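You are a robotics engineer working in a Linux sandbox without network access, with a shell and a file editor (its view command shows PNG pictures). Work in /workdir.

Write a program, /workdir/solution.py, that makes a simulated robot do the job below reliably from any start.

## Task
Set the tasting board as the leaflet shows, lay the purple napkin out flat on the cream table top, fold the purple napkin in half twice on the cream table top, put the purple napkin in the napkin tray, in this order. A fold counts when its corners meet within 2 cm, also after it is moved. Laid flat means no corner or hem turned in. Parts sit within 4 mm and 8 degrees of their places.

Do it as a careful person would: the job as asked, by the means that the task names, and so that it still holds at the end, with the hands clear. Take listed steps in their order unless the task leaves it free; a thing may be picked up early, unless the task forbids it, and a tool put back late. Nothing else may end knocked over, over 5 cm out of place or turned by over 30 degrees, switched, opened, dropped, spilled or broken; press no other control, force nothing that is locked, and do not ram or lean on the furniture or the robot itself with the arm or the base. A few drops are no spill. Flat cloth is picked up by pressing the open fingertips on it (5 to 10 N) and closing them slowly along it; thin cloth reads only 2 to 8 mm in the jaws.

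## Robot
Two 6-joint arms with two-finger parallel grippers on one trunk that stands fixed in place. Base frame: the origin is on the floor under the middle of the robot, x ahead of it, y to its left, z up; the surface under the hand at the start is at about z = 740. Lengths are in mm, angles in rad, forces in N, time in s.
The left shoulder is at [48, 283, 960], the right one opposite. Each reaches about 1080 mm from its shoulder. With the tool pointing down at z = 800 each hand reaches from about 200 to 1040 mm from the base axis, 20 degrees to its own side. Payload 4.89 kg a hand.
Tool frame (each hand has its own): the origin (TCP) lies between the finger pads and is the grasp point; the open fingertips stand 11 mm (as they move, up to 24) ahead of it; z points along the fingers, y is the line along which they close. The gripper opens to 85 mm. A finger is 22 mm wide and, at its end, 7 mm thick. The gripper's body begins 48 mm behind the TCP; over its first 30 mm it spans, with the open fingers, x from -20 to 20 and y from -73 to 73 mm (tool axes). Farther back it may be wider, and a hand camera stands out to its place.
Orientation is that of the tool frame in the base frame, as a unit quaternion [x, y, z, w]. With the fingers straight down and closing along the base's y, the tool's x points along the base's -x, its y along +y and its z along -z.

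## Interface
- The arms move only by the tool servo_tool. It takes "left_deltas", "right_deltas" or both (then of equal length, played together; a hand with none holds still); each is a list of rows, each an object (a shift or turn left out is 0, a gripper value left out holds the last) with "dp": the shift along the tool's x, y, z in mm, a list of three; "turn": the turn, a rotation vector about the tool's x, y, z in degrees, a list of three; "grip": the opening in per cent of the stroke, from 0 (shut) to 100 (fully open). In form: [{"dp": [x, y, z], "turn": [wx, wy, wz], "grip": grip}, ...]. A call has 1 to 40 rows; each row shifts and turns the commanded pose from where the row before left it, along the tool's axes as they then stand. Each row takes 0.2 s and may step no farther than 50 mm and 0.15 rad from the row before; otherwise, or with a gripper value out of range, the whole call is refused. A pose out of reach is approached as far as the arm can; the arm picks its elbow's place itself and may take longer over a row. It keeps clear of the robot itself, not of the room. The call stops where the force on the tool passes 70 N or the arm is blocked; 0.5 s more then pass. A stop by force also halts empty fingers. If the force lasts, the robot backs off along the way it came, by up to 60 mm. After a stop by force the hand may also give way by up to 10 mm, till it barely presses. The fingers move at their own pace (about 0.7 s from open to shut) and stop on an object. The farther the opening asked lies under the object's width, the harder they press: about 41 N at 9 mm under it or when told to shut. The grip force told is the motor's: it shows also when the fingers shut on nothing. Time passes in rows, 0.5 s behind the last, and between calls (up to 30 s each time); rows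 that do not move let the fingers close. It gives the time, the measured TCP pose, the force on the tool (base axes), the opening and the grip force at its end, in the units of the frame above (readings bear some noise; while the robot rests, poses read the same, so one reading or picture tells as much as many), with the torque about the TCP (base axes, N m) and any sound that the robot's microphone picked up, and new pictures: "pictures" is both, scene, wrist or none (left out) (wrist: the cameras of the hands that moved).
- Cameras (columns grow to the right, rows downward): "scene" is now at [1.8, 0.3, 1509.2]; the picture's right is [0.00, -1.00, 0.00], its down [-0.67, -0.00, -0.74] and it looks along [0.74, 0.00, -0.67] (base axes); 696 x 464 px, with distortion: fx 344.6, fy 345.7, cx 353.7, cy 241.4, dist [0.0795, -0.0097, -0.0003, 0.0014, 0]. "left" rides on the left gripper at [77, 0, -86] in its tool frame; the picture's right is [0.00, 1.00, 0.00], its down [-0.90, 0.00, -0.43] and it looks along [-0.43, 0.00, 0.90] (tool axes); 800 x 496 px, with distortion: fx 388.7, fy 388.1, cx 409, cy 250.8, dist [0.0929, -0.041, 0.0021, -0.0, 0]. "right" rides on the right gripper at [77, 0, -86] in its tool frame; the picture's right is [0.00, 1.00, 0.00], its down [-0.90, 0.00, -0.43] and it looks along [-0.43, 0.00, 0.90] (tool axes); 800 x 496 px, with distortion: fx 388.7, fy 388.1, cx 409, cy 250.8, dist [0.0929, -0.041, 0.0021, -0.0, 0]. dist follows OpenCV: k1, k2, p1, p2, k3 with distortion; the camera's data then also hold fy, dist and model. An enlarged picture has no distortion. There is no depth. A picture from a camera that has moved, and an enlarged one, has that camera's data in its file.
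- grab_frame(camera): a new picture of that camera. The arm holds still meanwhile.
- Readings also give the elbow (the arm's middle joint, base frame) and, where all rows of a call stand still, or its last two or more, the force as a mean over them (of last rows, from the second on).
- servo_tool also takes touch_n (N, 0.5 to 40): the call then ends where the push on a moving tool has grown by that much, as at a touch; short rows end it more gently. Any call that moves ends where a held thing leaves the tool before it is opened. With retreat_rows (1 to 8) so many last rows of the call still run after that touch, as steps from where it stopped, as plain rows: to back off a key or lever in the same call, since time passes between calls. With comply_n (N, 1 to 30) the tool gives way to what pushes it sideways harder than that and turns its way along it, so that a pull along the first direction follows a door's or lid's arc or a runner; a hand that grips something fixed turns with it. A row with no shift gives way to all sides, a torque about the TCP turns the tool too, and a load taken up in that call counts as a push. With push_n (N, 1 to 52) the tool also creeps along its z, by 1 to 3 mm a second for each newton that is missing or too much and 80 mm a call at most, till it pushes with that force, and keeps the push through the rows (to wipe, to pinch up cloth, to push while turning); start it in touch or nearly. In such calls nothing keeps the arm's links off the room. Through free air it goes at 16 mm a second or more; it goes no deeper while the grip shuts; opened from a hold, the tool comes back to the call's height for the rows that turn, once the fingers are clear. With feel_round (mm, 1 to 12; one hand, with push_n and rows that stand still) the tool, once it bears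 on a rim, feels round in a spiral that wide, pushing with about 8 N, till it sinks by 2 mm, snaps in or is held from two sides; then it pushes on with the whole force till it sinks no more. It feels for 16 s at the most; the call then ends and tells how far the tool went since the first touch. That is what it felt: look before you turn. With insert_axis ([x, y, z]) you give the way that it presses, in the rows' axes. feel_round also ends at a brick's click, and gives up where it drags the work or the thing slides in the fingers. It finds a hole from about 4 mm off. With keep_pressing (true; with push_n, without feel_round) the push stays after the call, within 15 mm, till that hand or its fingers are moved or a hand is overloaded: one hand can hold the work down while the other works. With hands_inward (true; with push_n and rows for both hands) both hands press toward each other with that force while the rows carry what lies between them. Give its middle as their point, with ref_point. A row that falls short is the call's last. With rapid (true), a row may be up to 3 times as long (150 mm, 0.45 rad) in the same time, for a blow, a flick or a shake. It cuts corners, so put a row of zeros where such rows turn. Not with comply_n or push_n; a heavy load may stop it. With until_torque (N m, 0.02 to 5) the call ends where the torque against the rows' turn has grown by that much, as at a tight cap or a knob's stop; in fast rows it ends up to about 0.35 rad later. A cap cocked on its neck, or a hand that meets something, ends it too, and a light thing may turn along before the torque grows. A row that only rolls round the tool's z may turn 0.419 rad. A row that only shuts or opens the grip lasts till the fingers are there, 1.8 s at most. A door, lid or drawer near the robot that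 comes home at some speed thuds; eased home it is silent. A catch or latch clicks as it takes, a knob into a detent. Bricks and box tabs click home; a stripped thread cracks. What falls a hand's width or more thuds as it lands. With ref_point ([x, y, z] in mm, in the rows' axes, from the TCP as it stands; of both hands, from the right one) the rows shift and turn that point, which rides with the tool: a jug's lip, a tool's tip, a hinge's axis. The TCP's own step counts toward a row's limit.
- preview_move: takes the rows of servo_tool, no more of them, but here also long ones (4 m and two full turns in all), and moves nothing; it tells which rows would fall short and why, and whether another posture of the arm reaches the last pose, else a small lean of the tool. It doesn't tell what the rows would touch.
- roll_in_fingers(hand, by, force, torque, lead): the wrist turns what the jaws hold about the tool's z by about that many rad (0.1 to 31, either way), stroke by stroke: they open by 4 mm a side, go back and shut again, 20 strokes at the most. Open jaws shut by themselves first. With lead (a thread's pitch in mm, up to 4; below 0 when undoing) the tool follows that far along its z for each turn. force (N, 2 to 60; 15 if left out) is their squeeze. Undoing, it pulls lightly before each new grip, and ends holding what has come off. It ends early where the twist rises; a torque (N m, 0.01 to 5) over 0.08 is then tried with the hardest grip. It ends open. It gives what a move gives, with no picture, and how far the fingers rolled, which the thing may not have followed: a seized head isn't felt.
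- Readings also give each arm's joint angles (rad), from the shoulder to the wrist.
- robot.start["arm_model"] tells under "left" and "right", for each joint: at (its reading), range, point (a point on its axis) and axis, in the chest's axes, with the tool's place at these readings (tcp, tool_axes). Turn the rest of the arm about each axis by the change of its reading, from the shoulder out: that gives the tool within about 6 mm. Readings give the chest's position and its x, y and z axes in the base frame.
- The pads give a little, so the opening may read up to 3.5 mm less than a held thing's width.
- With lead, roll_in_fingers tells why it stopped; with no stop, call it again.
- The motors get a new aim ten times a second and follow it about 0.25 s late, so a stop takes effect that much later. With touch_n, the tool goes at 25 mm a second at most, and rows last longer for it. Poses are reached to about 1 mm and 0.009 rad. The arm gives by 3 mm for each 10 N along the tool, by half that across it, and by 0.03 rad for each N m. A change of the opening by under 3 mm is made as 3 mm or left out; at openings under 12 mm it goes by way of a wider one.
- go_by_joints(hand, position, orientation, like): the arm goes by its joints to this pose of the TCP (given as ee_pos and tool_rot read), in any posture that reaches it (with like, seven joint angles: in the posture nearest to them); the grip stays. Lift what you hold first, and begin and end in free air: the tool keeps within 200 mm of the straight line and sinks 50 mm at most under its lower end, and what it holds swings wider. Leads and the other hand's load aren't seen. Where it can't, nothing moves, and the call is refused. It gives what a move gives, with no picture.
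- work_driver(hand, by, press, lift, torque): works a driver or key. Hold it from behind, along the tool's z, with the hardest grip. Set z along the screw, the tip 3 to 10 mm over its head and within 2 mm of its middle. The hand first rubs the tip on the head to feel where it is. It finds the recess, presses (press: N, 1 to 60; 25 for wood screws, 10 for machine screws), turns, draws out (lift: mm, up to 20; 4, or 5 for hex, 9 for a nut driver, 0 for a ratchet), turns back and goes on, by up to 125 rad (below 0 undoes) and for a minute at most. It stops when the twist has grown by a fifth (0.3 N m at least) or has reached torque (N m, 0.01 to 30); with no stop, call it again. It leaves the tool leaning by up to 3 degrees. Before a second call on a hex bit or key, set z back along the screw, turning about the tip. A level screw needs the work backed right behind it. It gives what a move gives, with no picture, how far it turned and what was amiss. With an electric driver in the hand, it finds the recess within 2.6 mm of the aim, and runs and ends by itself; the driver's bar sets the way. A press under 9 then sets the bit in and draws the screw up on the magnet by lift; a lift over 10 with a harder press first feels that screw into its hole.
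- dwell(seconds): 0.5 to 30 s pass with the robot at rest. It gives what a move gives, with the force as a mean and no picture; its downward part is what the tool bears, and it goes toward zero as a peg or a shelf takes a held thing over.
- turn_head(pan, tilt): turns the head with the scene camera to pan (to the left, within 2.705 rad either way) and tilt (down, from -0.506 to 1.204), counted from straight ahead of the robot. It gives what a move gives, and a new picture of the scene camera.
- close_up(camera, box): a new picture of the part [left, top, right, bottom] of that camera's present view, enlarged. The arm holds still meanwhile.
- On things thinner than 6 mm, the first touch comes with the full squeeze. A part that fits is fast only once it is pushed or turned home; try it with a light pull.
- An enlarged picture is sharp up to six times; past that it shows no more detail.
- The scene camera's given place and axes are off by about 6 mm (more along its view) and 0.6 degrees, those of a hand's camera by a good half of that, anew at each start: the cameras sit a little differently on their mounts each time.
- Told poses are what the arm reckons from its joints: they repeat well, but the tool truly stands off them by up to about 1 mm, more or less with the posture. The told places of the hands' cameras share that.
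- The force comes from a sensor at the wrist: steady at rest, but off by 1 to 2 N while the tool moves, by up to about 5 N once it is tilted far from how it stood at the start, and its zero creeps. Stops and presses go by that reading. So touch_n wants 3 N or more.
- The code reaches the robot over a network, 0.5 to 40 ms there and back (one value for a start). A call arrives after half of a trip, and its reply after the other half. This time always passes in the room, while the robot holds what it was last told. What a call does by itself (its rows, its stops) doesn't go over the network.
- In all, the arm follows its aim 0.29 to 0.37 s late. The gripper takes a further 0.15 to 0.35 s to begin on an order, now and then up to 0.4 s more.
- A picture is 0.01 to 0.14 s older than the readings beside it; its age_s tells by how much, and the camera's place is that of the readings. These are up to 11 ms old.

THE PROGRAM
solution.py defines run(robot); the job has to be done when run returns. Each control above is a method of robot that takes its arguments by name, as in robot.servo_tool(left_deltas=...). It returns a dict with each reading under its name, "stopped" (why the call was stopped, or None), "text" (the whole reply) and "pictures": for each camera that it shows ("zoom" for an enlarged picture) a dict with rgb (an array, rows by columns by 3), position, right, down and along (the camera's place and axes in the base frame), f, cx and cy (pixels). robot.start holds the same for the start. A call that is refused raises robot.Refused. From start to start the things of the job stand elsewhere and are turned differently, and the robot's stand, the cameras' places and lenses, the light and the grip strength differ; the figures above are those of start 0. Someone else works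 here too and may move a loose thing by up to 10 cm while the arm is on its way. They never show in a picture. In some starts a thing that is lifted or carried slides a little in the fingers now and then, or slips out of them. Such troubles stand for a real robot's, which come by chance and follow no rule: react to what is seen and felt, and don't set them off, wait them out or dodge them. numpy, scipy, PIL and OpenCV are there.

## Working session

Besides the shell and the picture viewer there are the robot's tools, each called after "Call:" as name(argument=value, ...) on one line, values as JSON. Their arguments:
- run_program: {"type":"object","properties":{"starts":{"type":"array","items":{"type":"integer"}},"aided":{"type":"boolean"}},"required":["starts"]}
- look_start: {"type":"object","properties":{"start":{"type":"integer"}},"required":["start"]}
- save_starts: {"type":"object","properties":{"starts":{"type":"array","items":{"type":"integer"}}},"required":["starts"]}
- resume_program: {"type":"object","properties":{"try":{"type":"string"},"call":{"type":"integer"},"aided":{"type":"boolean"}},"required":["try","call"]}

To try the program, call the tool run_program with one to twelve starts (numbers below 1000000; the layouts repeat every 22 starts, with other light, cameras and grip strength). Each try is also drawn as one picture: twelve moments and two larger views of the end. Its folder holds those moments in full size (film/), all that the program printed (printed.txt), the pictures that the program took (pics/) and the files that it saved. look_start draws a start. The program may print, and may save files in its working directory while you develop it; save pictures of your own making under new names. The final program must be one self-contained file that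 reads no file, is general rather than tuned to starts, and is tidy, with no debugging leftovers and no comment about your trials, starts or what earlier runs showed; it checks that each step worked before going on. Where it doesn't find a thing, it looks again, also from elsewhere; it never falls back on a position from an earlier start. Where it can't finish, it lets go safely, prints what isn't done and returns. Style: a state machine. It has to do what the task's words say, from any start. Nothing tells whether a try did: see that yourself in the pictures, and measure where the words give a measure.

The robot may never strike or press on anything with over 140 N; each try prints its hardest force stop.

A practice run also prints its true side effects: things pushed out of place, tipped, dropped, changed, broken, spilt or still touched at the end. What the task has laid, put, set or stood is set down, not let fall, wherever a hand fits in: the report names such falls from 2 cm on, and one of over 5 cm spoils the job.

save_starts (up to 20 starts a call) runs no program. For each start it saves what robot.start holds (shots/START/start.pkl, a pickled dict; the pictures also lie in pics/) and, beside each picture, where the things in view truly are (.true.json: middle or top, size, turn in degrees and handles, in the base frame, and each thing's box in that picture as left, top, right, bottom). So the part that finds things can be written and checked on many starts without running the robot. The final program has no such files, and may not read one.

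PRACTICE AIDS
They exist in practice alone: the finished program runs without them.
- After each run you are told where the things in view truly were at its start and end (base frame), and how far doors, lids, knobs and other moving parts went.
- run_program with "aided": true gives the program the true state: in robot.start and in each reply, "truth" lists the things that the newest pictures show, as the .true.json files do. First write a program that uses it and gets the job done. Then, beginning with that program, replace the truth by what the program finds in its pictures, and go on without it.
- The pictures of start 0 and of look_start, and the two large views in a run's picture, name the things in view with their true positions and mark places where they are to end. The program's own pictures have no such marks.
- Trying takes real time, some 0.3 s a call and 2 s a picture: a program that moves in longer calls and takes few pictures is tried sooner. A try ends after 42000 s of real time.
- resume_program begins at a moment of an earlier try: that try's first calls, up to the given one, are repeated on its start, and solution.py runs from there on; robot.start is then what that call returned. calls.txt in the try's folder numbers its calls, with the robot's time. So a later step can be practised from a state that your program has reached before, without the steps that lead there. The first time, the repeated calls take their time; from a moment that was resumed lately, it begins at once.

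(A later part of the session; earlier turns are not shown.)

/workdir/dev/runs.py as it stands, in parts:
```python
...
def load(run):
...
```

```bash
cd /workdir; cat dev/naps.py; python3 dev/naps.py 026 0 33 34 35 271 30 27 | cut -c1-220; ls runs/026_start35/pics | tail -12; ls runs/026_start35/film
```

```text
import sys,re,glob,numpy as np,itertools
for f in sorted(glob.glob('/workdir/runs/%s_*/log.txt'%sys.argv[1])):
    if sys.argv[2:] and f.split('start')[1].split('/')[0] not in sys.argv[2:]: continue
    L=open(f).read().split('\n'); print('==',f.split('/')[-2],[l for l in L if l.startswith('VAR')])
    on=False; st=''
    for l in L:
        if l.startswith('STATE'): st=l.split()[1]
        if st=='fold_once': on=True
        if not on: continue
        if l.startswith('STATE') and st not in('inspect',): print(st)
        m=re.match(r'\s+NAP (.+?) (\[\[.*\]\]) (\S+) (\S+)',l)
        if m:
            c=np.array(eval(m[2])); o=float(m[3]); d=sorted(round(np.linalg.norm(a-b)) for a,b in itertools.combinations(c,2))
            print('   ',m[1],m[2].replace(' ',''),o,m[4],d[:2] if o>.4 else d[-3:])
        elif l.startswith(('DRAG','STOWED','SHEET')): print('   ',l)
== 026_start0 ["VAR {'overhang': 18, 'peak': 0.5}"]
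fold_once
    look [[845,153,741],[848,-131,741],[554,-144,732],[553,153,733]] 0.99 748.0 [284, 292]
    scooped [[845,153,741],[848,-131,741],[553,-143,750],[552,152,751]] 0.98 751.0 [284, 293]
    over [[847,153,741],[848,-131,741],[834,-134,765],[832,151,764]] 0.49 765.0 [28, 28]
    DRAG [ 0.6 -1. ] far [847. 849.] depth [16.7 15.6]
    look [[846,155,741],[849,-131,741],[852,-134,741],[845,153,742]] 0.5 751.0 [2, 4]
    SHEET [152.1 150.4] [286.9 298.3] 7.03 7.74 area 0.51
turn_strip
    look [[881,7,741],[593,5,741],[589,3,741],[879,8,742]] 0.51 749.0 [2, 4]
    SHEET [298.5 290.1] [142.3 146.1] 2.02 2.4 area 0.51
fold_again
    look [[841,-8,741],[557,1,732],[553,-1,730],[839,-7,742]] 0.5 749.0 [2, 5]
    scooped [[841,-8,741],[556,1,750],[551,0,753],[839,-7,742]] 0.5 753.0 [2, 6]
    over [[846,-7,741],[824,-4,766],[826,-5,769],[844,-6,743]] 0.25 769.0 [32, 33, 34]
    DRAG [0.1 4.5] far [848.  840.7] depth [15.7 15.2]
    look [[845,-8,741],[840,-10,744],[849,-8,744],[844,-7,742]] 0.26 759.0 [5, 6, 9]
    SHEET [146.  145.6] [149.7 145.9] 4.67 1.71 area 0.25
stow
    look [[683,3,741],[678,1,744],[686,3,744],[682,5,742]] 0.25 755.0 [6, 6, 8]
    in tray [[796,308,746],[786,283,749],[792,281,748],[788,284,746]] 0.24 775.0 [25, 27, 27]
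check_tray
    look [[795,308,746],[784,282,749],[791,281,749],[787,284,746]] 0.25 772.0 [25, 27, 28]
    STOWED [148.7 138.3] [151.7 147.6] 5.66 1.61 [-3.2 -6.6] -24.78
tidy_up
== 026_start27 ["VAR {'overhang': 18, 'peak': 0.47}"]
fold_once
    look [[552,136,723],[553,-148,739],[846,-157,741],[841,138,741]] 0.98 746.0 [284, 290]
    scooped [[544,128,755],[553,-150,750],[845,-157,741],[839,139,741]] 0.99 755.0 [278, 292]
    over [[827,120,774],[822,-153,764],[850,-158,741],[840,138,741]] 0.5 774.0 [37, 40]
    DRAG [1.9 8.6] far [840.5 838.8] depth [17.8 18.7]
    look [[850,126,742],[840,-155,742],[851,-158,741],[842,138,741]] 0.51 754.0 [11, 14]
    SHEET [144.3 144.9] [296.  298.5] 10.11 7.64 area 0.51
turn_strip
    look [[587,-10,741],[875,-18,742],[876,-5,741],[578,-16,741]] 0.5 752.0 [11, 13]
    SHEET [300.1 298.7] [145.2 148.2] 7.36 3.86 area 0.51
fold_again
    look [[557,-5,741],[846,-15,742],[847,-3,741],[551,-10,733]] 0.53 750.0 [11, 12]
    scooped [[557,-6,750],[846,-15,742],[846,-2,741],[552,-12,752]] 0.52 752.0 [8, 13]
    over [[832,-6,760],[850,-16,742],[850,-3,741],[833,-12,768]] 0.27 768.0 [27, 31, 33]
    DRAG [ 1.6 -0.6] far [849.1 848.3] depth [15.9 15.1]
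    look [[850,-7,745],[852,-14,742],[852,-3,741],[853,-12,751]] 0.27 756.0 [9, 11, 13]
    SHEET [143.8 147.5] [149.4 150.4] 6.34 1.83 area 0.26
stow
    look [[678,1,744],[681,-6,742],[680,5,741],[682,-4,750]] 0.26 750.0 [9, 11, 13]
    in tray [[853,435,749],[856,432,746],[852,436,746],[856,434,752]] 0.24 779.0 [6, 6, 7]
check_tray
    look [[848,433,749],[851,430,746],[847,434,746],[851,431,752]] 0.26 760.0 [6, 6, 8]
    STOWED [144.6 149.6] [148.5 150.7] 3.72 1.74 [1.4 2.6] -24.9
tidy_up
== 026_start271 ["VAR {'overhang': 21, 'peak': 0.5}"]
fold_once
    look [[551,-147,722],[837,-141,745],[836,151,741],[542,144,730]] 0.98 745.0 [287, 291]
    look [[553,-147,733],[844,-137,745],[838,156,741],[543,144,739]] 1.0 746.0 [291, 291]
    scooped [[553,-146,751],[844,-137,745],[839,156,741],[545,143,755]] 1.0 755.0 [289, 291]
    over [[829,-139,763],[842,-136,746],[847,156,741],[826,150,772]] 0.51 772.0 [22, 38]
    DRAG [ 9.2 -2.3] far [838.2 844.8] depth [15.9 16.8]
    over [[827,-140,764],[841,-136,745],[854,156,741],[835,150,773]] 0.51 773.0 [24, 38]
    DRAG [ 6.  -1.1] far [847.4 842.5] depth [15.9 16.8]
    look [[838,-143,743],[841,-137,742],[858,155,741],[860,151,742]] 0.52 751.0 [5, 7]
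    SHEET [141.2 145.7] [297.9 297.2] 5.74 4.01 area 0.51
turn_strip
    look [[884,-1,743],[878,2,741],[586,9,741],[589,8,742]] 0.51 748.0 [3, 7]
    SHEET [299.4 297.2] [143.1 142.3] 4.94 3.42 area 0.51
fold_again
    look [[846,-3,743],[840,0,741],[551,1,730],[551,1,736]] 0.5 748.0 [6, 7]
    scooped [[844,-4,743],[838,-1,741],[549,2,753],[551,2,753]] 0.51 757.0 [2, 7]
    over [[845,-8,743],[839,-5,740],[830,-2,773],[830,-2,768]] 0.25 773.0 [30, 34, 34]
    DRAG [-1.8  0. ] far [846.5 843.6] depth [17.4 19.1]
    look [[846,-7,742],[841,-5,741],[856,-3,744],[856,0,741]] 0.26 756.0 [12, 15, 16]
    SHEET [146.1 148.5] [148.7 147.7] 8.1 2.42 area 0.26
stow
    look [[676,0,741],[670,2,741],[685,5,745],[685,7,741]] 0.26 756.0 [11, 16, 16]
    in tray [[837,434,746],[829,431,746],[849,448,749],[846,450,746]] 0.25 775.0 [19, 25, 26]
check_tray
    look [[834,431,746],[826,428,746],[846,445,749],[843,448,746]] 0.26 771.0 [19, 26, 26]
    STOWED [154.5 158.6] [151.7 144.4] 6.48 18.51 [-2.   2.4] -21.89
tidy_up
== 026_start30 ["VAR {'overhang': 21, 'peak': 0.5}"]
fold_once
    look [[551,169,728],[553,-119,746],[843,-122,741],[841,164,741]] 0.99 746.0 [286, 289]
    scooped [[549,167,753],[561,-113,747],[843,-122,741],[841,164,741]] 0.99 753.0 [280, 282]
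    over [[828,165,770],[827,-114,754],[848,-122,741],[845,164,741]] 0.5 770.0 [26, 34]
    DRAG [-0.5  2.1] far [845.3 844.2] depth [19.2 16.3]
    look [[852,167,741],[843,-117,741],[852,-122,741],[848,164,741]] 0.5 753.0 [5, 10]
    SHEET [150.4 150. ] [292.6 298.3] 7.73 7.23 area 0.51
turn_strip
    look [[885,15,741],[598,27,741],[593,18,741],[882,19,741]] 0.5 751.0 [5, 10]
    SHEET [298.5 295.9] [144.6 143.6] 5.66 4.58 area 0.52
fold_again
    look [[842,14,741],[559,33,735],[556,23,730],[839,18,741]] 0.5 752.0 [5, 12]
    scooped [[842,14,741],[561,35,747],[556,23,750],[839,18,741]] 0.5 754.0 [5, 13]
    over [[847,15,742],[821,28,758],[822,16,765],[844,19,741]] 0.25 771.0 [33, 33, 34]
    DRAG [0.6 2.3] far [845.5 843.3] depth [19.6 19.4]
    look [[850,16,742],[838,29,746],[844,16,749],[847,19,741]] 0.27 752.0 [14, 15, 18]
    SHEET [145.2 146.9] [146.4 149.1] 3.36 1.56 area 0.26
stow
    look [[688,21,742],[676,34,746],[681,21,749],[685,25,741]] 0.26 749.0 [14, 14, 18]
    in tray [[988,440,746],[972,446,756],[975,422,751],[978,429,746]] 0.25 776.0 [21, 23, 25]
check_tray
    look [[987,438,746],[971,445,756],[974,421,751],[977,427,746]] 0.27 767.0 [21, 22, 25]
    STOWED [145.2 163.8] [157.4 148.2] 13.58 7.07 [5.2 1.5] -18.79
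tidy_up
== 026_start33 ["VAR {'overhang': 18, 'peak': 0.5}"]
fold_once
    look [[554,204,731],[556,-83,743],[843,-94,744],[847,197,741]] 0.99 748.0 [287, 287]
    scooped [[554,203,750],[555,-86,749],[843,-94,744],[847,197,741]] 0.99 750.0 [288, 289]
    over [[834,196,764],[830,-89,761],[844,-93,744],[847,197,741]] 0.5 764.0 [22, 26]
    DRAG [-2.2  0. ] far [849.6 847.5] depth [16.3 16.7]
    look [[848,198,742],[843,-92,742],[845,-93,741],[848,198,741]] 0.5 750.0 [1, 2]
    SHEET [149.2 147.7] [291.5 297.6] 8.02 6.12 area 0.51
turn_strip
    look [[882,29,742],[589,30,742],[587,27,741],[881,29,741]] 0.52 747.0 [1, 4]
    SHEET [297.  294.3] [144.7 144.7] 4.85 3.02 area 0.51
fold_again
    look [[848,28,742],[556,33,735],[555,30,733],[847,28,741]] 0.52 747.0 [1, 4]
    scooped [[848,28,742],[554,32,749],[554,30,749],[847,28,741]] 0.52 753.0 [1, 2]
    over [[848,29,741],[830,33,763],[830,31,765],[846,28,741]] 0.27 767.0 [29, 29, 30]
    DRAG [2.3 1.7] far [847.1 845.9] depth [15.2 13.4]
    look [[848,29,741],[847,34,746],[847,33,747],[846,28,741]] 0.27 754.0 [7, 8, 8]
    SHEET [145.2 145.2] [149.6 149.4] 3.97 1.87 area 0.26
stow
    look [[683,22,741],[682,28,746],[682,26,748],[681,21,741]] 0.25 753.0 [8, 9, 9]
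    in tray [[926,316,747],[937,332,752],[931,328,753],[927,318,746]] 0.26 773.0 [14, 18, 20]
check_tray
    look [[919,321,747],[929,338,753],[923,334,754],[920,324,746]] 0.27 761.0 [15, 18, 21]
    STOWED [150.2 147.7] [163.1 148.5] 12.35 1.4 [ 2.1 -2.4] -22.38
tidy_up
== 026_start34 ["VAR {'overhang': 18, 'peak': 0.47}"]
fold_once
    look [[551,120,728],[555,-169,744],[845,-168,741],[841,118,741]] 0.97 745.0 [286, 289]
    scooped [[550,119,752],[556,-169,749],[845,-168,741],[841,118,741]] 0.97 752.0 [286, 288]
    over [[831,114,769],[829,-169,762],[845,-169,741],[850,116,741]] 0.5 769.0 [26, 34]
    DRAG [4.1 0.4] far [844.5 843.8] depth [15.1 15.2]
    look [[855,115,741],[839,-172,741],[846,-170,741],[852,116,741]] 0.5 752.0 [3, 7]
    SHEET [144.1 141.5] [288.6 296.5] 4.27 6.78 area 0.51
turn_strip
    look [[585,-26,741],[875,-35,741],[873,-28,741],[585,-27,741]] 0.5 748.0 [1, 7]
    SHEET [290.8 298. ] [142.3 142.8] 4.56 4.97 area 0.51
fold_again
    look [[552,-24,734],[841,-25,741],[839,-18,741],[554,-26,730]] 0.51 748.0 [5, 7]
    scooped [[552,-24,752],[841,-25,741],[839,-18,741],[555,-25,750]] 0.51 752.0 [4, 7]
    over [[825,-17,765],[844,-28,741],[842,-21,741],[824,-18,766]] 0.25 768.0 [31, 33, 34]
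    DRAG [ 4.4 -3.1] far [841.5 848.8] depth [15.4 15.7]
    look [[851,-18,741],[850,-29,741],[848,-21,741],[847,-18,745]] 0.26 754.0 [8, 11, 12]
    SHEET [143.7 147. ] [148.9 148.8] 3.64 2.55 area 0.26
stow
    look [[683,-21,741],[683,-32,741],[680,-25,741],[679,-21,744]] 0.25 749.0 [8, 11, 12]
    in tray [[965,362,746],[967,348,746],[955,357,746],[950,363,749]] 0.24 775.0 [15, 15, 23]
check_tray
    look [[964,363,746],[966,349,746],[953,357,746],[949,363,749]] 0.26 763.0 [15, 15, 22]
    STOWED [150.  148.3] [156.4 145. ] 5.87 3.34 [5.8 5.6] -20.99
tidy_up
== 026_start35 ["VAR {'overhang': 18, 'peak': 0.5}"]
fold_once
    look [[552,77,730],[554,-210,745],[842,-218,741],[843,70,741]] 0.97 745.0 [287, 288]
    scooped [[550,76,752],[553,-211,749],[842,-218,741],[843,70,741]] 0.98 752.0 [287, 288]
    over [[830,64,767],[826,-217,763],[849,-218,741],[848,68,741]] 0.49 767.0 [32, 32]
    DRAG [2.5 7.8] far [845.3 839.3] depth [15.3 15. ]
    look [[851,67,741],[837,-221,741],[848,-218,741],[848,68,741]] 0.5 752.0 [3, 11]
    SHEET [144.5 140.7] [288.3 295.8] 4.83 6.77 area 0.5
turn_strip
    look [[586,-24,741],[876,-38,741],[874,-27,741],[584,-27,741]] 0.5 748.0 [4, 11]
    SHEET [292. 295.] [143.  144.6] 6.54 5.38 area 0.5
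fold_again
    look [[553,-27,734],[841,-35,741],[839,-24,741],[553,-30,731]] 0.5 748.0 [4, 11]
    scooped [[551,-27,752],[841,-35,741],[839,-24,741],[552,-30,751]] 0.49 752.0 [3, 11]
    over [[825,-24,767],[847,-36,742],[846,-25,741],[824,-27,769]] 0.26 769.0 [35, 36, 37]
    DRAG [5.8 0.7] far [841.2 844.1] depth [15.5 15.6]
    look [[850,-24,741],[852,-35,741],[850,-26,741],[848,-26,745]] 0.26 753.0 [9, 11, 11]
    SHEET [143.6 143.8] [144.  148.9] 3.55 1.38 area 0.25
stow
    look [[683,-22,741],[686,-33,741],[683,-24,741],[681,-24,745]] 0.26 747.0 [9, 11, 11]
    in tray [[878,217,745],[816,229,746],[945,268,746],[941,268,749]] 0.26 788.0 [84, 131, 135]
check_tray
    look [[878,217,745],[816,228,746],[945,270,746],[940,270,749]] 0.26 788.0 [85, 131, 136]
    STOWED [131.2 166.9] [181.9  95.1] 14.19 49.16 [ 3.7 -9.3] 23.28
check_tray
    look [[878,217,746],[813,229,746],[938,278,746],[932,278,752]] 0.27 783.0 [86, 129, 134]
    STOWED [131.  142.5] [179.8 113.6] 9.33 55.36 [-1.1 -1.7] 17.64
check_tray
    look [[878,217,746],[813,229,746],[938,279,746],[932,279,752]] 0.27 782.0 [86, 129, 135]
    STOWED [130.2 137.5] [179.9 116.2] 8.57 56.11 [-0.9 -2.2] 17.69
check_tray
    look [[878,217,746],[813,229,746],[938,279,746],[933,280,752]] 0.27 782.0 [86, 131, 135]
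    STOWED [131.2 137.5] [180.4 116. ] 9.3 56.01 [-0.5 -1.8] 17.26
check_tray
    look [[878,217,746],[813,230,746],[938,279,746],[933,280,752]] 0.27 782.0 [86, 130, 134]
    STOWED [130.6 133.1] [179.7 118.9] 8.38 57.13 [-0.4 -1.9] 17.48
check_tray
    look [[878,217,746],[813,230,746],[938,280,746],[932,282,751]] 0.27 782.0 [87, 130, 135]
    STOWED [132.9 134.3] [180.8 118.3] 8.96 55.18 [ 0.2 -1.8] 16.34
check_tray
447_left.json
447_left.png
448_left.json
448_left.png
455_left.json
455_left.png
456_left.json
456_left.png
463_left.json
463_left.png
464_left.json
464_left.png
00_0s.png
01_34s.png
02_63s.png
03_116s.png
04_168s.png
05_237s.png
06_327s.png
07_452s.png
08_553s.png
09_630s.png
10_698s.png
11_785s.png
```

```bash
cd /workdir; for s in 35 0 33 271; do echo == $s; grep -n -A32 'STATE stow' runs/026_start$s/log.txt | cut -c1-170 | grep -v NAP | tail -22; ls runs/026_start$s/pics | grep png | tail -$([ $s = 35 ] && echo 22 || echo 8) | tr '\n' ' '; done
```

```text
== 35
543-EDGE [ 1.1 -0.6] 0.21
544- #357 t670.5 w2829 l[549.4, -98.8, 885.7] F[-0.7, -1.1, 1.8] w56.8 g0 
545- #358 t672.6 w2835 l[543.8, -99.3, 744.5] F[-1.3, -1.2, 1.6] w56.8 g0 
546- #359 t673.9 w2839 l[554.3, -99.7, 743.6] F[-1.1, -0.6, 2.1] w56.8 g0 
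547- #360 t674.9 w2845 l[553.6, -98.9, 752.8] F[-0.6, -0.8, 1.2] w48.8 g0 
548- #361 t676.6 w2858 l[551.4, -98.9, 756.7] F[-0.9, -0.9, 0.8] w38.0 g0 
549- #362 t677.7 w2867 l[549.4, -99.5, 762.3] F[-1.4, -0.8, 1.0] w28.8 g0 
550- #363 t679.5 w2890 l[543.4, -99.2, 754.0] F[-0.2, -1.4, 1.4] w11.6 g29 
551- #364 t680.4 w2901 l[543.4, -99.3, 754.0] F[-0.3, -1.3, 1.4] w11.6 g29 
552- #365 t681.2 w2913 l[543.4, -99.2, 754.0] F[-0.4, -1.6, 1.4] w11.6 g28 
553- #366 t684.7 w2958 l[661.6, -97.8, 963.6] F[-0.8, 0.2, -0.2] w10.0 g29 
554- #367 t689.8 w3007 l[834.5, 247.5, 998.8] F[-0.6, 0.2, 0.1] w10.0 g29 
555- #368 t690.6 w3015 l[834.4, 247.3, 998.8] F[-0.6, 0.4, -0.2] w10.0 g29 pictures 
556-trayscore 0.8240729
557-TRAY [840.2 249.2  58.8]
558- #369 t698.4 w3090 l[796.2, 274.9, 774.5] F[-0.2, 0.2, 1.2] w10.0 g29 
559- #370 grab_frame scene
561- #371 t699.9 w3104 l[789.4, 279.3, 776.9] F[0.3, -0.3, 0.6] w22.0 g0 
562- #372 t702.6 w3114 l[770.3, 290.6, 848.6] F[0.2, -0.1, 0.5] w22.0 g0 
563-STATE check_tray
564- #373 t707.9 w3125 l[781.1, 249.9, 1124.3] F[-1.3, 0.4, 0.1] w84.8 g0 
565- #374 t708.7 w3128 l[781.1, 249.9, 1124.2] F[-0.9, 0.3, 0.0] w84.8 g0 pictures 
370_left.png 378_left.png 387_scene.png 389_scene.png 390_left.png 391_right.png 396_left.png 403_left.png 416_left.png 418_scene.png 422_left.png 423_left.png 430_left.png 431_left.png 438_left.png 439_left.png 447_left.png 448_left.png 455_left.png 456_left.png 463_left.png 464_left.png == 0
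508- #322 t640.2 w2847 l[654.6, 4.7, 1124.3] F[-0.6, -0.5, -0.8] w85.1 g0 pictures 
510-EDGE [ 1.6 -1.8] -0.19
511- #323 t645.9 w2860 l[550.2, 78.8, 886.9] F[-0.7, -1.0, -0.5] w57.3 g0 
512- #324 t648.0 w2865 l[545.6, 75.4, 743.6] F[-1.1, -1.0, -0.5] w57.3 g0 
513- #325 t649.1 w2867 l[555.6, 77.3, 743.5] F[-0.6, -1.3, -1.2] w57.3 g0 
514- #326 t650.2 w2875 l[554.6, 76.2, 752.6] F[-1.0, -1.3, -1.1] w48.3 g0 
515- #327 t651.2 w2885 l[552.4, 76.4, 756.7] F[-0.6, -1.6, -1.2] w37.1 g0 
516- #328 t653.0 w2901 l[550.5, 76.4, 762.4] F[-0.6, -1.2, -0.8] w29.1 g0 
517- #329 t654.8 w2925 l[545.5, 77.5, 754.8] F[0.0, -1.3, 0.6] w12.8 g41 
518- #330 t655.7 w2938 l[545.5, 77.5, 754.8] F[-0.1, -1.6, 0.5] w12.8 g40 
519- #331 t656.6 w2953 l[545.5, 77.5, 754.8] F[-0.1, -1.4, 0.6] w12.8 g41 
520- #332 t660.0 w3002 l[663.0, 77.9, 963.0] F[-0.7, -0.4, -1.3] w12.5 g40 
521- #333 t664.4 w3049 l[730.2, 374.5, 998.4] F[-0.9, -0.9, -0.4] w12.5 g41 
522- #334 t665.2 w3057 l[730.2, 374.7, 998.3] F[-1.2, -0.8, -0.8] w12.5 g41 pictures 
523-trayscore 0.8082369
524-TRAY [735.1 373.   74.4]
525- #335 t673.1 w3143 l[686.9, 385.3, 775.4] F[0.1, -0.8, 0.1] w12.5 g41 
526- #336 grab_frame scene
528- #337 t674.6 w3162 l[679.7, 387.6, 776.4] F[-0.3, -0.8, -0.7] w25.0 g0 
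529- #338 t677.3 w3179 l[657.6, 393.5, 850.7] F[-0.8, 0.1, -1.4] w24.3 g0 
530-STATE check_tray
531- #339 t682.1 w3192 l[674.2, 372.9, 1123.2] F[-1.1, -0.4, -1.2] w85.1 g0 
352_left.png 353_right.png 358_left.png 366_left.png 379_left.png 381_scene.png 385_left.png 386_left.png == 33
512- #343 t657.5 w3230 l[653.5, 55.0, 1124.0] F[-0.9, 0.8, 0.2] w85.3 g0 pictures 
514-EDGE [2.9 2.1] 0.47
515- #344 t663.2 w3243 l[549.7, 99.3, 885.5] F[1.4, -2.0, 1.9] w57.2 g0 
516- #345 t665.2 w3249 l[543.5, 98.3, 744.1] F[0.7, -1.8, 1.6] w57.2 g0 
517- #346 t666.4 w3253 l[555.4, 98.1, 743.9] F[0.8, -1.7, 1.5] w57.2 g0 
518- #347 t667.4 w3262 l[554.3, 98.9, 752.5] F[1.1, -1.7, 1.1] w48.4 g0 
519- #348 t669.0 w3278 l[551.1, 98.6, 756.8] F[1.6, -2.0, 1.3] w37.2 g0 
520- #349 t670.6 w3299 l[549.7, 98.2, 762.8] F[1.0, -2.3, 0.9] w29.1 g0 
521- #350 t672.6 w3329 l[544.3, 97.7, 753.7] F[1.3, -1.8, 2.1] w12.0 g20 
522- #351 t673.4 w3339 l[544.3, 97.7, 753.8] F[1.4, -2.1, 2.2] w12.0 g21 
523- #352 t674.2 w3348 l[544.2, 97.7, 753.7] F[1.1, -2.1, 1.8] w12.0 g22 
524- #353 t677.6 w3390 l[661.6, 98.5, 964.0] F[0.0, 0.1, -0.2] w11.7 g20 
525- #354 t682.9 w3454 l[903.0, 429.1, 998.2] F[-0.5, 0.0, 0.0] w11.7 g20 
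526- #355 t683.7 w3464 l[902.8, 429.1, 997.9] F[-0.5, 0.2, -0.4] w11.7 g21 pictures 
527-trayscore 0.9089249
528-TRAY [906.9 429.1  54.2]
529- #356 t691.4 w3568 l[865.6, 458.8, 775.9] F[-0.3, -0.4, 0.4] w11.7 g20 
530- #357 grab_frame scene
532- #358 t693.5 w3592 l[858.8, 463.2, 777.1] F[-0.3, -0.4, 0.2] w23.9 g0 
533- #359 t696.1 w3607 l[841.8, 476.9, 850.7] F[-0.4, 0.0, -0.4] w23.7 g0 
534-STATE check_tray
535- #360 t701.5 w3618 l[846.8, 429.6, 1123.9] F[-0.4, 0.9, 0.3] w84.8 g0 
374_left.png 375_right.png 380_left.png 388_left.png 401_left.png 403_scene.png 407_left.png 408_left.png == 271
624- #419 t831.7 w3974 l[654.1, -0.2, 1123.8] F[-0.2, -0.9, -0.8] w85.3 g0 
625- #420 t832.5 w3977 l[654.0, -0.4, 1123.7] F[-0.3, -0.5, -0.4] w85.3 g0 pictures 
627-EDGE [ 3.2 -1. ] -0.38
628- #421 t838.3 w3986 l[549.6, -68.5, 885.1] F[1.9, 0.6, 0.0] w57.3 g0 
629- #422 t840.4 w3990 l[544.1, -69.9, 743.9] F[2.0, 0.2, -0.6] w57.3 g0 
630- #423 t841.5 w3994 l[555.9, -69.9, 743.7] F[1.7, 0.1, -0.4] w57.3 g0 
631- #424 t842.6 w4000 l[553.8, -68.6, 752.6] F[1.5, 0.2, -1.0] w49.1 g0 
632- #425 t843.7 w4008 l[551.7, -69.5, 757.6] F[1.8, 0.0, -0.9] w37.2 g0 
633- #426 t844.8 w4016 l[550.1, -69.6, 761.9] F[1.7, 0.4, -0.8] w29.3 g0 
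634- #427 t846.7 w4037 l[544.7, -69.5, 754.7] F[1.7, 0.4, 0.2] w3.6 g41 
635- #428 t850.2 w4077 l[661.5, -70.3, 962.8] F[-0.6, -0.1, -1.2] w3.2 g41 
636- #429 t855.9 w4145 l[833.4, 336.9, 998.2] F[0.4, -0.7, -0.6] w3.2 g41 
637- #430 t856.8 w4156 l[833.4, 336.9, 998.2] F[0.5, -0.9, -0.4] w3.2 g41 pictures 
638-trayscore 1.0097556
639-TRAY [835.7 341.   37.4]
640- #431 t864.7 w4273 l[795.4, 310.3, 774.5] F[2.3, -1.1, 0.0] w3.2 g41 
641- #432 grab_frame scene
643- #433 t866.2 w4301 l[788.6, 305.5, 776.6] F[2.1, -1.1, -0.4] w22.4 g0 
644- #434 t868.9 w4317 l[772.2, 292.1, 849.3] F[1.9, -1.4, -0.8] w22.4 g0 
645-STATE check_tray
646- #435 t872.6 w4328 l[775.0, 340.2, 1123.7] F[-0.7, -0.1, -0.5] w85.3 g0 
647- #436 t873.5 w4332 l[774.9, 340.1, 1123.7] F[-0.5, 0.1, -0.5] w85.3 g0 pictures 
455_left.png 456_right.png 461_left.png 469_left.png 480_left.png 482_scene.png 486_left.png 487_left.png 
```

```bash
cd /workdir; cat dev/sheet.py; python3 dev/sheet.py /tmp/a.png 3 620 runs/026_start35/pics/{403_left,416_left,422_left}.png runs/026_start0/pics/{366_left,379_left,385_left}.png runs/026_start33/pics/{388_left,401_left,407_left}.png runs/026_start271/pics/{469_left,480_left,486_left}.png
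```

```text
import sys,glob,cv2,numpy as np,os
# sheet.py out cols width files...
out,cols,w=sys.argv[1],int(sys.argv[2]),int(sys.argv[3])
ims=[]
for f in sys.argv[4:]:
    im=cv2.imread(f); h=int(w*0.64)
    s=min(w/im.shape[1],h/im.shape[0]); im=cv2.resize(im,None,fx=s,fy=s,interpolation=cv2.INTER_AREA)
    c=np.zeros((h,w,3),np.uint8); c[:im.shape[0],:im.shape[1]]=im[:h,:w]
    cv2.putText(c,os.path.basename(f)[:-4],(3,14),0,0.5,(0,0,0),3); cv2.putText(c,os.path.basename(f)[:-4],(3,14),0,0.5,(0,255,255),1)
    ims.append(c)
while len(ims)%cols: ims.append(ims[0]*0)
cv2.imwrite(out,np.vstack([np.hstack(ims[i:i+cols]) for i in range(0,len(ims),cols)]))
```

View /tmp/a.png

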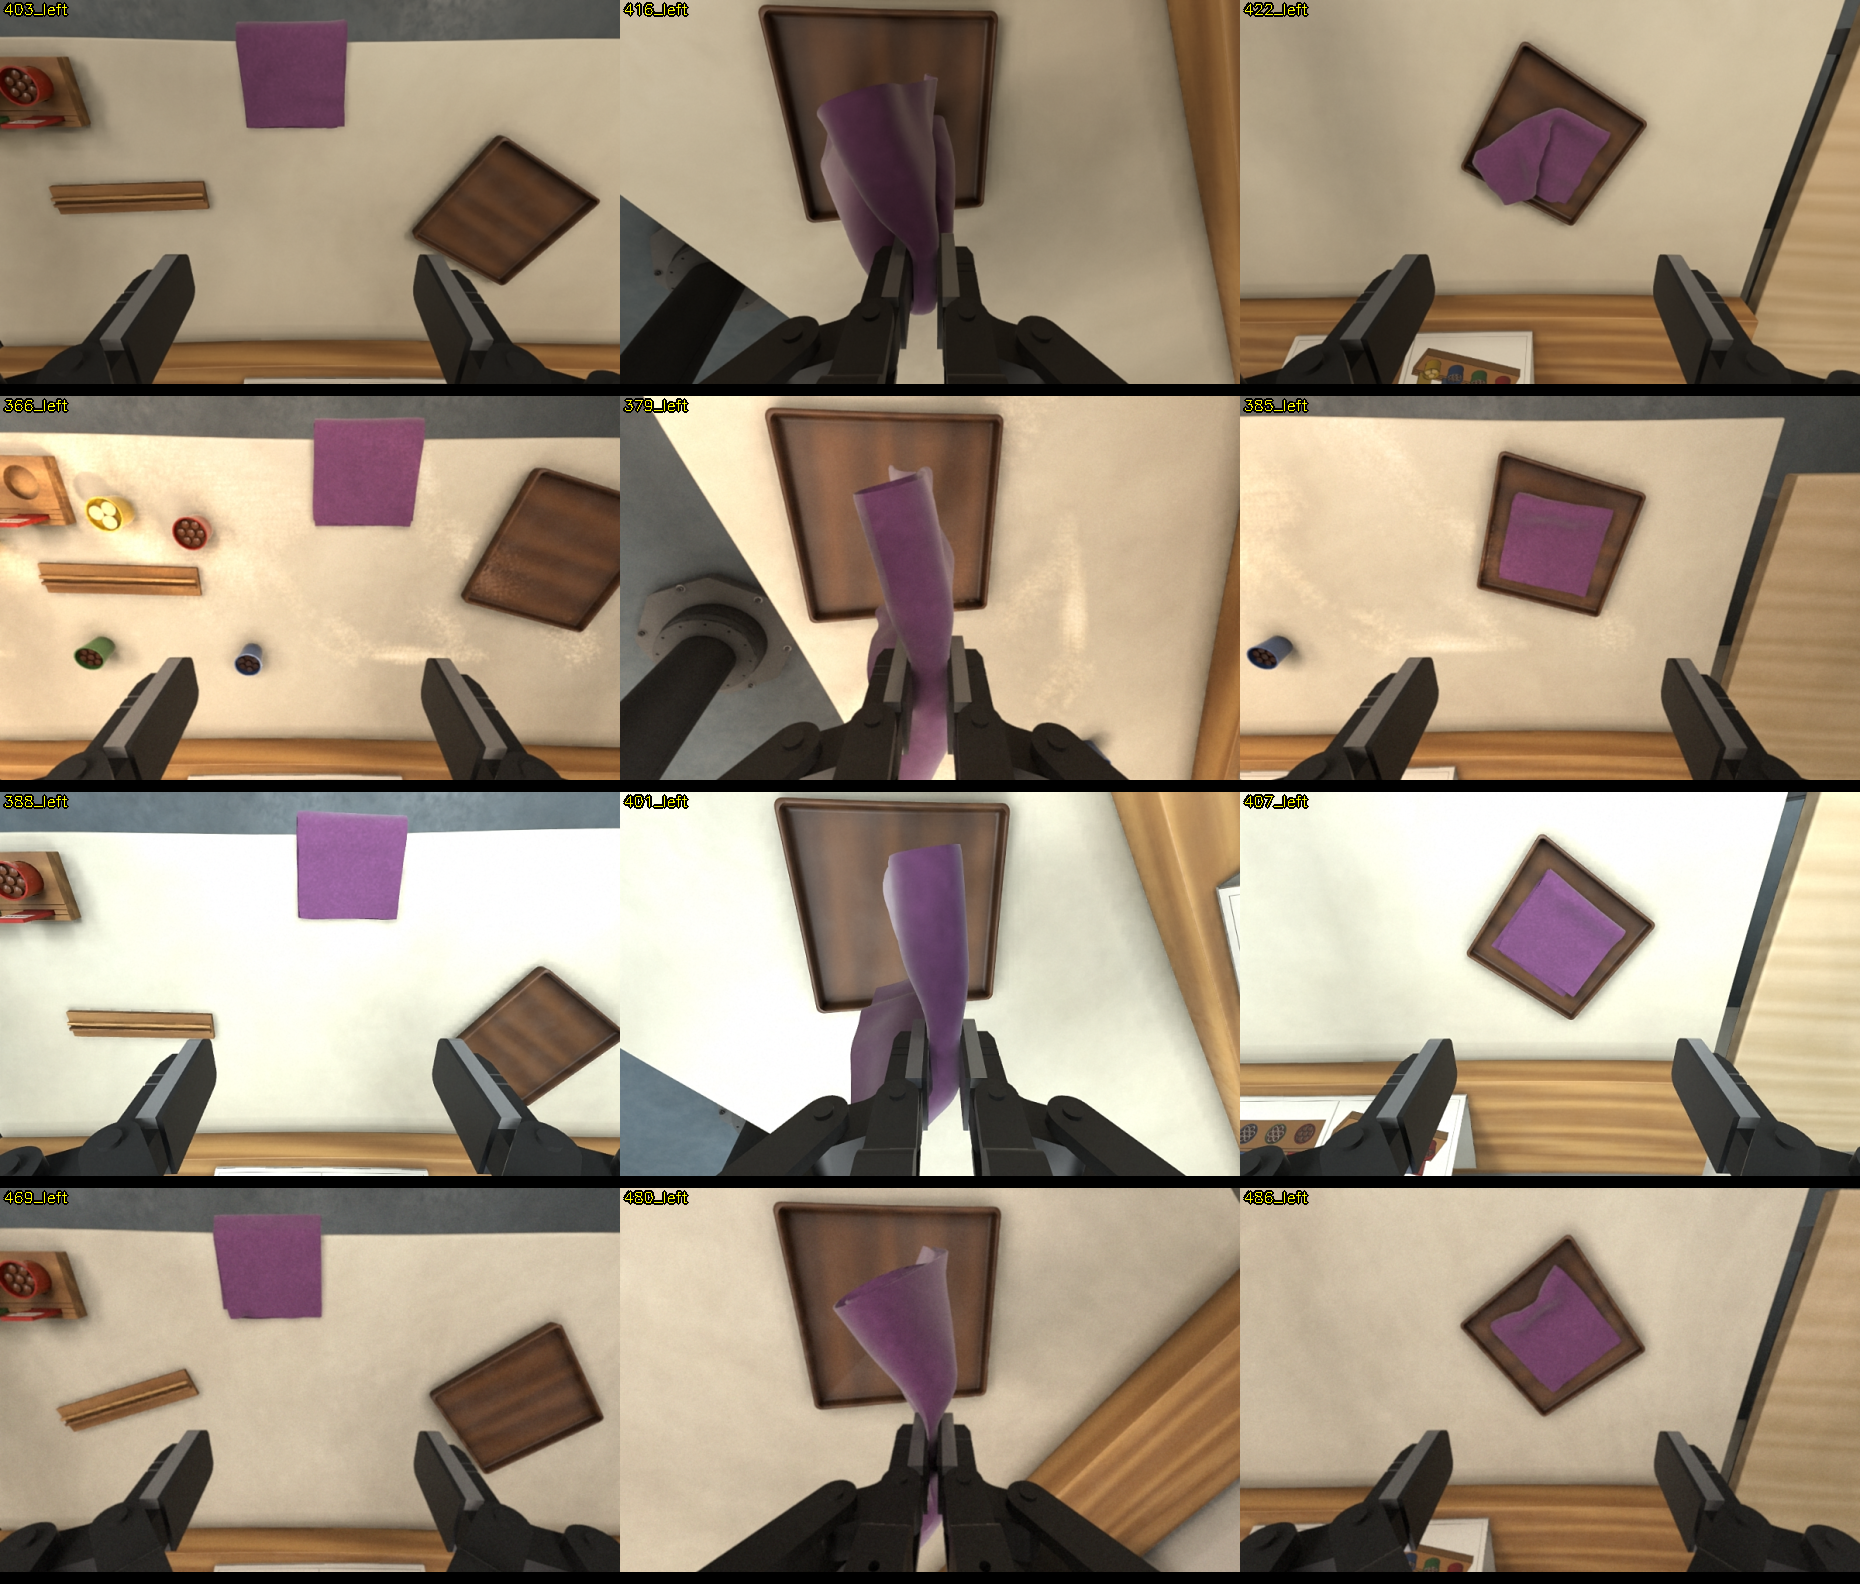

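```bash
cd /workdir; for s in 0 191; do echo == $s; n=$(grep -n 'STATE lost' runs/026_start$s/log.txt | head -1 | cut -d: -f1); sed -n "$((n-22)),$((n+5))p" runs/026_start$s/log.txt | cut -c1-200; done; for s in 0 27 33 34; do grep -A1 'STATE make_room' runs/026_start$s/log.txt | head -3;  grep -A3 'STATE make_room' runs/026_start$s/log.txt | grep '#' | head -1; done
```

```text
== 0
 #112 t197.6 w581 r[674.9, -537.9, 806.2] F[-0.1, 0.5, 0.6] w4.8 g38 
 #113 t198.5 w584 r[675.7, -538.0, 807.3] F[0.2, 0.5, 0.3] w4.8 g38 
 #114 t200.2 w591 r[675.8, -537.9, 803.1] F[0.2, 0.3, 1.1] w4.8 g38 touch_n stopped in row 6 (right hand): the force on the tool changed by as muc
SINK (0, 0) 9.3 [ 0.5 -0. ]
 #115 t201.0 w594 r[675.7, -538.1, 806.7] F[0.2, 0.3, 0.7] w4.8 g38 
 #116 t201.9 w597 r[675.0, -537.8, 806.9] F[0.4, 0.1, 0.3] w4.8 g38 
 #117 t204.8 w607 r[674.7, -537.9, 793.7] F[0.6, 0.4, 1.1] w4.8 g38 touch_n stopped in row 12 (right hand): the force on the tool changed by as mu
SINK (0, 0.7) -0.1 [-0.6 -0. ]
 #118 t206.0 w611 r[674.7, -537.8, 793.7] F[0.3, 0.8, 0.9] w24.0 g0 
 #119 t207.5 w616 r[674.6, -537.6, 845.5] F[0.3, 0.0, 0.4] w24.0 g0 
STATE next_on_board
STATE set_sign
 #120 t211.2 w624 r[753.7, -278.4, 894.7] F[0.1, -0.4, 0.8] w84.8 g0 
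 #121 t212.1 w627 r[753.8, -278.4, 894.5] F[0.2, -0.2, 0.6] w84.8 g0 pictures 
holder Fit(pose=array([ 779. , -308.1,  -90.9]), support=np.float64(0.9473684210526315), count=np.int64(152))
signscore yellow 0.89
 #122 t215.6 w635 r[778.9, -278.3, 839.2] F[0.0, 0.0, 0.9] w24.0 g0 
 #123 t218.2 w642 r[779.5, -277.7, 790.1] F[0.4, 0.1, 0.8] w24.0 g0 touch_n 
 #124 t219.9 w647 r[779.5, -277.7, 790.0] F[0.4, 0.0, 0.6] w4.8 g38 
 #125 t221.2 w652 r[779.9, -277.5, 804.1] F[0.6, -0.1, 0.2] w4.8 g38 
 #126 t222.3 w657 r[779.9, -277.9, 822.1] F[0.6, 0.1, 0.4] w4.8 g38 
 #127 t225.8 w671 r[694.3, -554.2, 877.5] F[0.5, 0.4, 0.4] w0.0 g32 stopped in row 15 (right hand): the held thing left the tool; the comm heard: thud
STATE lost
 #128 t227.4 w675 r[694.2, -554.5, 877.5] F[0.3, 0.6, 0.7] w49.6 g0 
 #129 t228.7 w678 r[694.0, -554.4, 917.8] F[0.1, 0.4, 0.4] w49.6 g0 
STATE survey
 #130 t232.2 w686 r[560.2, -470.2, 1024.0] F[0.6, -0.1, 0.4] w49.6 g0 
 #131 t233.9 w691 l[659.8, 469.6, 1053.9] F[-0.9, -0.8, -0.2] w85.1 g0 
== 191
TOP 0.3
 #87 t161.4 w493 r[614.6, -520.7, 807.2] F[0.1, 0.1, -0.2] w4.7 g38 
 #88 t162.2 w497 r[614.6, -520.7, 807.1] F[-0.1, 0.0, 0.0] w4.7 g38 pictures 
slot 22.0 -0.2 sign 9.5 0.59
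 #89 t163.1 w500 r[606.9, -510.3, 806.9] F[0.1, 0.2, -0.4] w4.7 g38 
 #90 t163.9 w503 r[607.8, -509.9, 806.9] F[-0.2, -0.1, 0.0] w4.7 g37 
 #91 t166.9 w512 r[607.6, -509.9, 794.2] F[-0.2, 0.0, 0.1] w4.7 g38 touch_n stopped in row 12 (right hand): the force on the tool changed by as mu
SINK (0, 0) -0.1 [0.3 0.6]
 #92 t168.3 w517 r[607.6, -510.0, 794.2] F[0.1, -0.1, -0.1] w23.9 g0 
 #93 t169.8 w520 r[607.4, -510.0, 846.4] F[0.0, 0.1, -0.4] w23.9 g0 
STATE next_on_board
STATE set_sign
 #94 t173.2 w529 r[841.1, -303.4, 894.5] F[-0.3, 0.2, -0.3] w85.3 g0 
 #95 t174.0 w532 r[841.2, -303.7, 894.3] F[0.0, -0.1, -0.5] w85.3 g0 pictures 
holder Fit(pose=array([ 879.1, -219. ,  -98.2]), support=np.float64(0.8571428571428571), count=np.int64(154))
signscore green 0.87
 #96 t177.5 w540 r[865.9, -307.7, 839.5] F[-0.2, 0.0, 0.5] w23.9 g0 
 #97 t180.1 w546 r[867.0, -307.5, 789.1] F[0.0, 0.1, 0.3] w23.9 g0 touch_n 
 #98 t181.3 w549 r[867.0, -307.6, 790.1] F[0.3, 0.3, 0.1] w4.7 g38 
 #99 t182.5 w553 r[866.2, -307.7, 803.6] F[0.0, 0.0, -0.2] w4.7 g38 
 #100 t183.5 w557 r[866.7, -307.9, 822.4] F[0.2, -0.1, -0.1] w4.7 g38 
 #101 t189.0 w579 r[606.3, -436.4, 878.5] F[-0.2, 0.0, -0.1] w0.0 g31 stopped in row 25 (right hand): the held thing left the tool; the comm
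STATE lost
 #102 t190.6 w583 r[606.3, -436.6, 878.3] F[-0.3, 0.0, -0.2] w50.4 g0 
 #103 t191.8 w585 r[606.0, -436.4, 918.1] F[-0.3, -0.3, -0.3] w50.4 g0 
STATE survey
 #104 t195.3 w594 r[560.2, -469.8, 1023.6] F[0.1, 0.2, -0.1] w50.4 g0 
 #105 t196.9 w598 l[660.1, 469.7, 1053.8] F[-0.8, -0.7, -0.3] w85.3 g0 
STATE make_room
LANE 5 [0. 0. 0.]
 #185 t329.3 w965 l[656.1, 5.2, 860.4] F[-0.4, -0.2, -0.1] w85.1 g0 
STATE make_room
LANE -10 [0. 0. 0.]
 #233 t412.9 w1240 r[559.6, -470.2, 1023.9] F[0.3, 0.1, 0.0] w85.3 g0 
STATE make_room
LANE 55 [0. 0. 0.]
 #197 t343.3 w1107 r[559.4, -468.7, 1024.1] F[0.1, 0.2, -0.3] w84.8 g0 
STATE make_room
LANE -30 [0. 0. 0.]
 #207 t369.5 w1144 r[559.5, -470.3, 1024.4] F[0.4, 0.1, 0.6] w85.1 g0 
```

```bash
cd /workdir; grep -l 'STATE lost' runs/*/log.txt; for f in $(grep -l 'STATE lost' runs/*/log.txt); do n=$(grep -n 'STATE lost' $f | head -1 | cut -d: -f1); echo $f; sed -n "$((n-4)),$((n))p" $f | cut -c1-220; done; ls runs | wc -l
```

```text
runs/019_start94/log.txt
runs/023_start94/log.txt
runs/024_start31/log.txt
runs/026_start0/log.txt
runs/026_start191/log.txt
runs/026_start39/log.txt
runs/019_start94/log.txt
 #104 t214.3 w772 r[819.5, -234.2, 803.8] F[0.2, 0.3, 0.3] w4.7 g33 
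 #105 t215.6 w777 r[818.5, -234.0, 818.1] F[0.2, 0.4, -0.1] w4.7 g33 
 #106 t216.5 w781 r[818.4, -234.3, 832.3] F[0.3, -0.5, 0.5] w0.0 g26 
 #107 t217.3 w785 r[808.6, -241.3, 832.1] F[0.2, 0.6, 0.7] w0.0 g26 stopped in row 2 (right hand): the held thing left the tool; the comma
STATE lost
runs/023_start94/log.txt
 #93 t185.1 w494 r[830.0, -175.8, 839.4] F[-0.2, -0.3, 0.6] w24.2 g0 
 #94 t187.7 w499 r[830.8, -175.9, 790.4] F[0.2, -0.2, 0.7] w24.2 g0 touch_n 
 #95 t189.2 w502 r[832.0, -175.8, 790.4] F[0.6, -0.1, 0.9] w4.7 g33 
 #96 t190.5 w505 r[830.0, -175.8, 803.4] F[0.3, -0.5, 0.6] w5.1 g0 
STATE lost
runs/024_start31/log.txt
 #25 t40.5 w136 r[998.3, -44.3, 805.5] F[0.9, -0.6, 0.3] w66.3 g0 
 #26 t42.2 w141 r[998.1, -44.9, 779.4] F[0.9, -0.3, 0.8] w65.9 g0 touch_n 
 #27 t43.9 w146 r[997.9, -44.6, 779.3] F[0.5, 0.9, 0.7] w29.6 g22 
 #28 t45.4 w154 r[993.3, -49.7, 863.0] F[1.5, -0.3, 0.1] w0.0 g17 stopped in row 5 (right hand): the held thing left the tool; the comma
STATE lost
runs/026_start0/log.txt
 #124 t219.9 w647 r[779.5, -277.7, 790.0] F[0.4, 0.0, 0.6] w4.8 g38 
 #125 t221.2 w652 r[779.9, -277.5, 804.1] F[0.6, -0.1, 0.2] w4.8 g38 
 #126 t222.3 w657 r[779.9, -277.9, 822.1] F[0.6, 0.1, 0.4] w4.8 g38 
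 #127 t225.8 w671 r[694.3, -554.2, 877.5] F[0.5, 0.4, 0.4] w0.0 g32 stopped in row 15 (right hand): the held thing left the tool; the comm heard: thud
STATE lost
runs/026_start191/log.txt
 #98 t181.3 w549 r[867.0, -307.6, 790.1] F[0.3, 0.3, 0.1] w4.7 g38 
 #99 t182.5 w553 r[866.2, -307.7, 803.6] F[0.0, 0.0, -0.2] w4.7 g38 
 #100 t183.5 w557 r[866.7, -307.9, 822.4] F[0.2, -0.1, -0.1] w4.7 g38 
 #101 t189.0 w579 r[606.3, -436.4, 878.5] F[-0.2, 0.0, -0.1] w0.0 g31 stopped in row 25 (right hand): the held thing left the tool; the comm
STATE lost
runs/026_start39/log.txt
 #48 t77.4 w195 r[1013.2, -139.3, 780.0] F[-1.3, -0.8, 0.4] w66.0 g0 touch_n 
 #49 t79.0 w201 r[1013.1, -139.2, 779.9] F[0.3, -0.3, 0.3] w29.6 g30 
 #50 t81.9 w211 r[1012.5, -139.4, 863.1] F[-0.8, -1.0, -3.9] w29.6 g30 
 #51 t83.2 w216 r[971.8, -178.5, 863.4] F[-1.3, -0.9, 0.6] w0.0 g24 stopped in row 5 (right hand): the held thing left the tool; the comma heard: thud
STATE lost
155
```

```bash
cd /workdir; ls runs/026_start191/pics | grep png | sed -n 18,45p | tr '\n' ' '; echo; ls runs/026_start0/pics | grep png | sed -n 18,45p | tr '\n' ' '; cat dev/runs.py; python3 - <<'E'
import pickle
for s in (191,0):
    R=pickle.load(open(f'/workdir/runs/026_start{s}/rec.pkl','rb'))
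    for r in R:
        if 105<r['n']<150:
            T=[t for t in r.get('truth',[]) if 'sign' in t['name'] and 'holder' not in t['name']]
            if T and r['cams']==['right'] : print(s,r['n'],T); break
E
```

```text
047_left.png 050_left.png 052_left.png 056_right.png 059_right.png 061_right.png 064_right.png 067_right.png 077_right.png 080_right.png 095_right.png 097_right.png 106_right.png 111_right.png 120_right.png 133_left.png 135_left.png 137_left.png 139_left.png 143_right.png 145_right.png 148_right.png 150_right.png 153_left.png 156_left.png 158_left.png 160_left.png 163_right.png 
060_right.png 076_right.png 079_right.png 088_right.png 094_right.png 102_right.png 111_right.png 115_right.png 124_right.png 132_right.png 138_right.png 149_right.png 162_left.png 164_left.png 166_left.png 168_left.png 172_right.png 174_right.png 176_right.png 178_right.png 182_left.png 184_left.png 186_left.png 188_left.png 192_right.png 194_right.png 196_right.png 198_right.png import sys,pickle,json,time,glob,os
def log(*a): pass
exec(''.join(open('/workdir/src/'+f).read() for f in('a_head.py','b_see.py','c_find.py','d_arm.py')))
np.set_printoptions(precision=1,suppress=True,linewidth=200)
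def pic(path):
    d=json.load(open(path+'.json')); d['rgb']=cv2.imread(path+'.png')[:,:,::-1].copy(); return d
def load(run):
    run='/workdir/runs/'+run
    R=pickle.load(open(run+'/rec.pkl','rb')); files=sorted(glob.glob(run+'/pics/*.png'),key=lambda f:int(os.path.basename(f).split('_')[0]))
    groups={}
    for f in files: groups.setdefault(int(os.path.basename(f).split('_')[0]),[]).append(f[:-4])
    G=[groups[k] for k in sorted(groups)]
    assert len(G)==len(R),(len(G),len(R))
    out=[]
    for r,g in zip(R,G):
        for f in g: out.append(dict(r,cam=f.split('_')[-1],file=f))
    return out
def rot(r): return Rotation.from_quat(r[r['cam']+'_tool_rot'])
def draw(view,items,k=1):
    im=np.uint8(np.clip(view.rgb[...,::-1]*200,0,255)).copy(); im[view.hidden>0]//=2; im=cv2.resize(im,None,fx=k,fy=k,interpolation=cv2.INTER_CUBIC)
    for shapes,pose in items:
      if pose is None: continue
      pose=np.r_[pose,0]
      for s in shapes:
        p,t=silhouette(view,placed(s,pose[:3]),3)
        for q in (view.pixels(p)+.5)*k-.5: cv2.circle(im,tuple(np.int32(np.round(q)).tolist()),0,(0,255,0),-1)
    return im
def errv(T,name,p,per=360):
    if p is None: return None
    c=[t for t in T if t['name']==name and 'centre' in t]
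    if not c: return None
    t=min(c,key=lambda t:length(np.array(t['centre'][:2])-p[:2]))
    return np.r_[p[:2]-t['centre'][:2],[wrap(p[2]-t['yaw'],per)] if len(p)>2 else []]
RUNS=['018_start0']+sorted(os.path.basename(f) for f in glob.glob('/workdir/runs/019_*'))
191 115 [{'name': 'name sign', 'centre': [604.0, -510.0, 782.0], 'size': [40.0, 5.0, 60.0], 'yaw': 90.0, 'tilt': 8, 'foot_top_z': [752.0, 812.0]}, {'name': 'name sign', 'centre': [626.0, -464.0, 764.0], 'size': [40.0, 5.0, 60.0], 'yaw': -169.0, 'tilt': 90, 'foot_top_z': [762.0, 767.0]}, {'name': 'name sign', 'centre': [892.0, -129.0, 778.0], 'size': [40.0, 5.0, 60.0], 'yaw': -98.0, 'tilt': 0, 'foot_top_z': [748.0, 808.0]}, {'name': 'name sign', 'centre': [884.0, -189.0, 778.0], 'size': [40.0, 5.0, 60.0], 'yaw': -98.0, 'tilt': 0, 'foot_top_z': [748.0, 808.0]}]
0 106 [{'name': 'name sign', 'centre': [676.0, -390.0, 782.0], 'size': [40.0, 5.0, 60.0], 'yaw': -90.0, 'tilt': 0, 'foot_top_z': [752.0, 812.0]}, {'name': 'name sign', 'centre': [675.0, -465.0, 782.0], 'size': [40.0, 5.0, 60.0], 'yaw': -90.0, 'tilt': 0, 'foot_top_z': [752.0, 812.0]}, {'name': 'name sign', 'centre': [675.0, -540.0, 866.0], 'size': [40.0, 5.0, 60.0], 'yaw': -90.0, 'tilt': 0, 'foot_top_z': [836.0, 896.0]}, {'name': 'name sign', 'centre': [780.0, -277.0, 778.0], 'size': [40.0, 5.0, 60.0], 'yaw': -91.0, 'tilt': 0, 'foot_top_z': [748.0, 808.0]}]
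```

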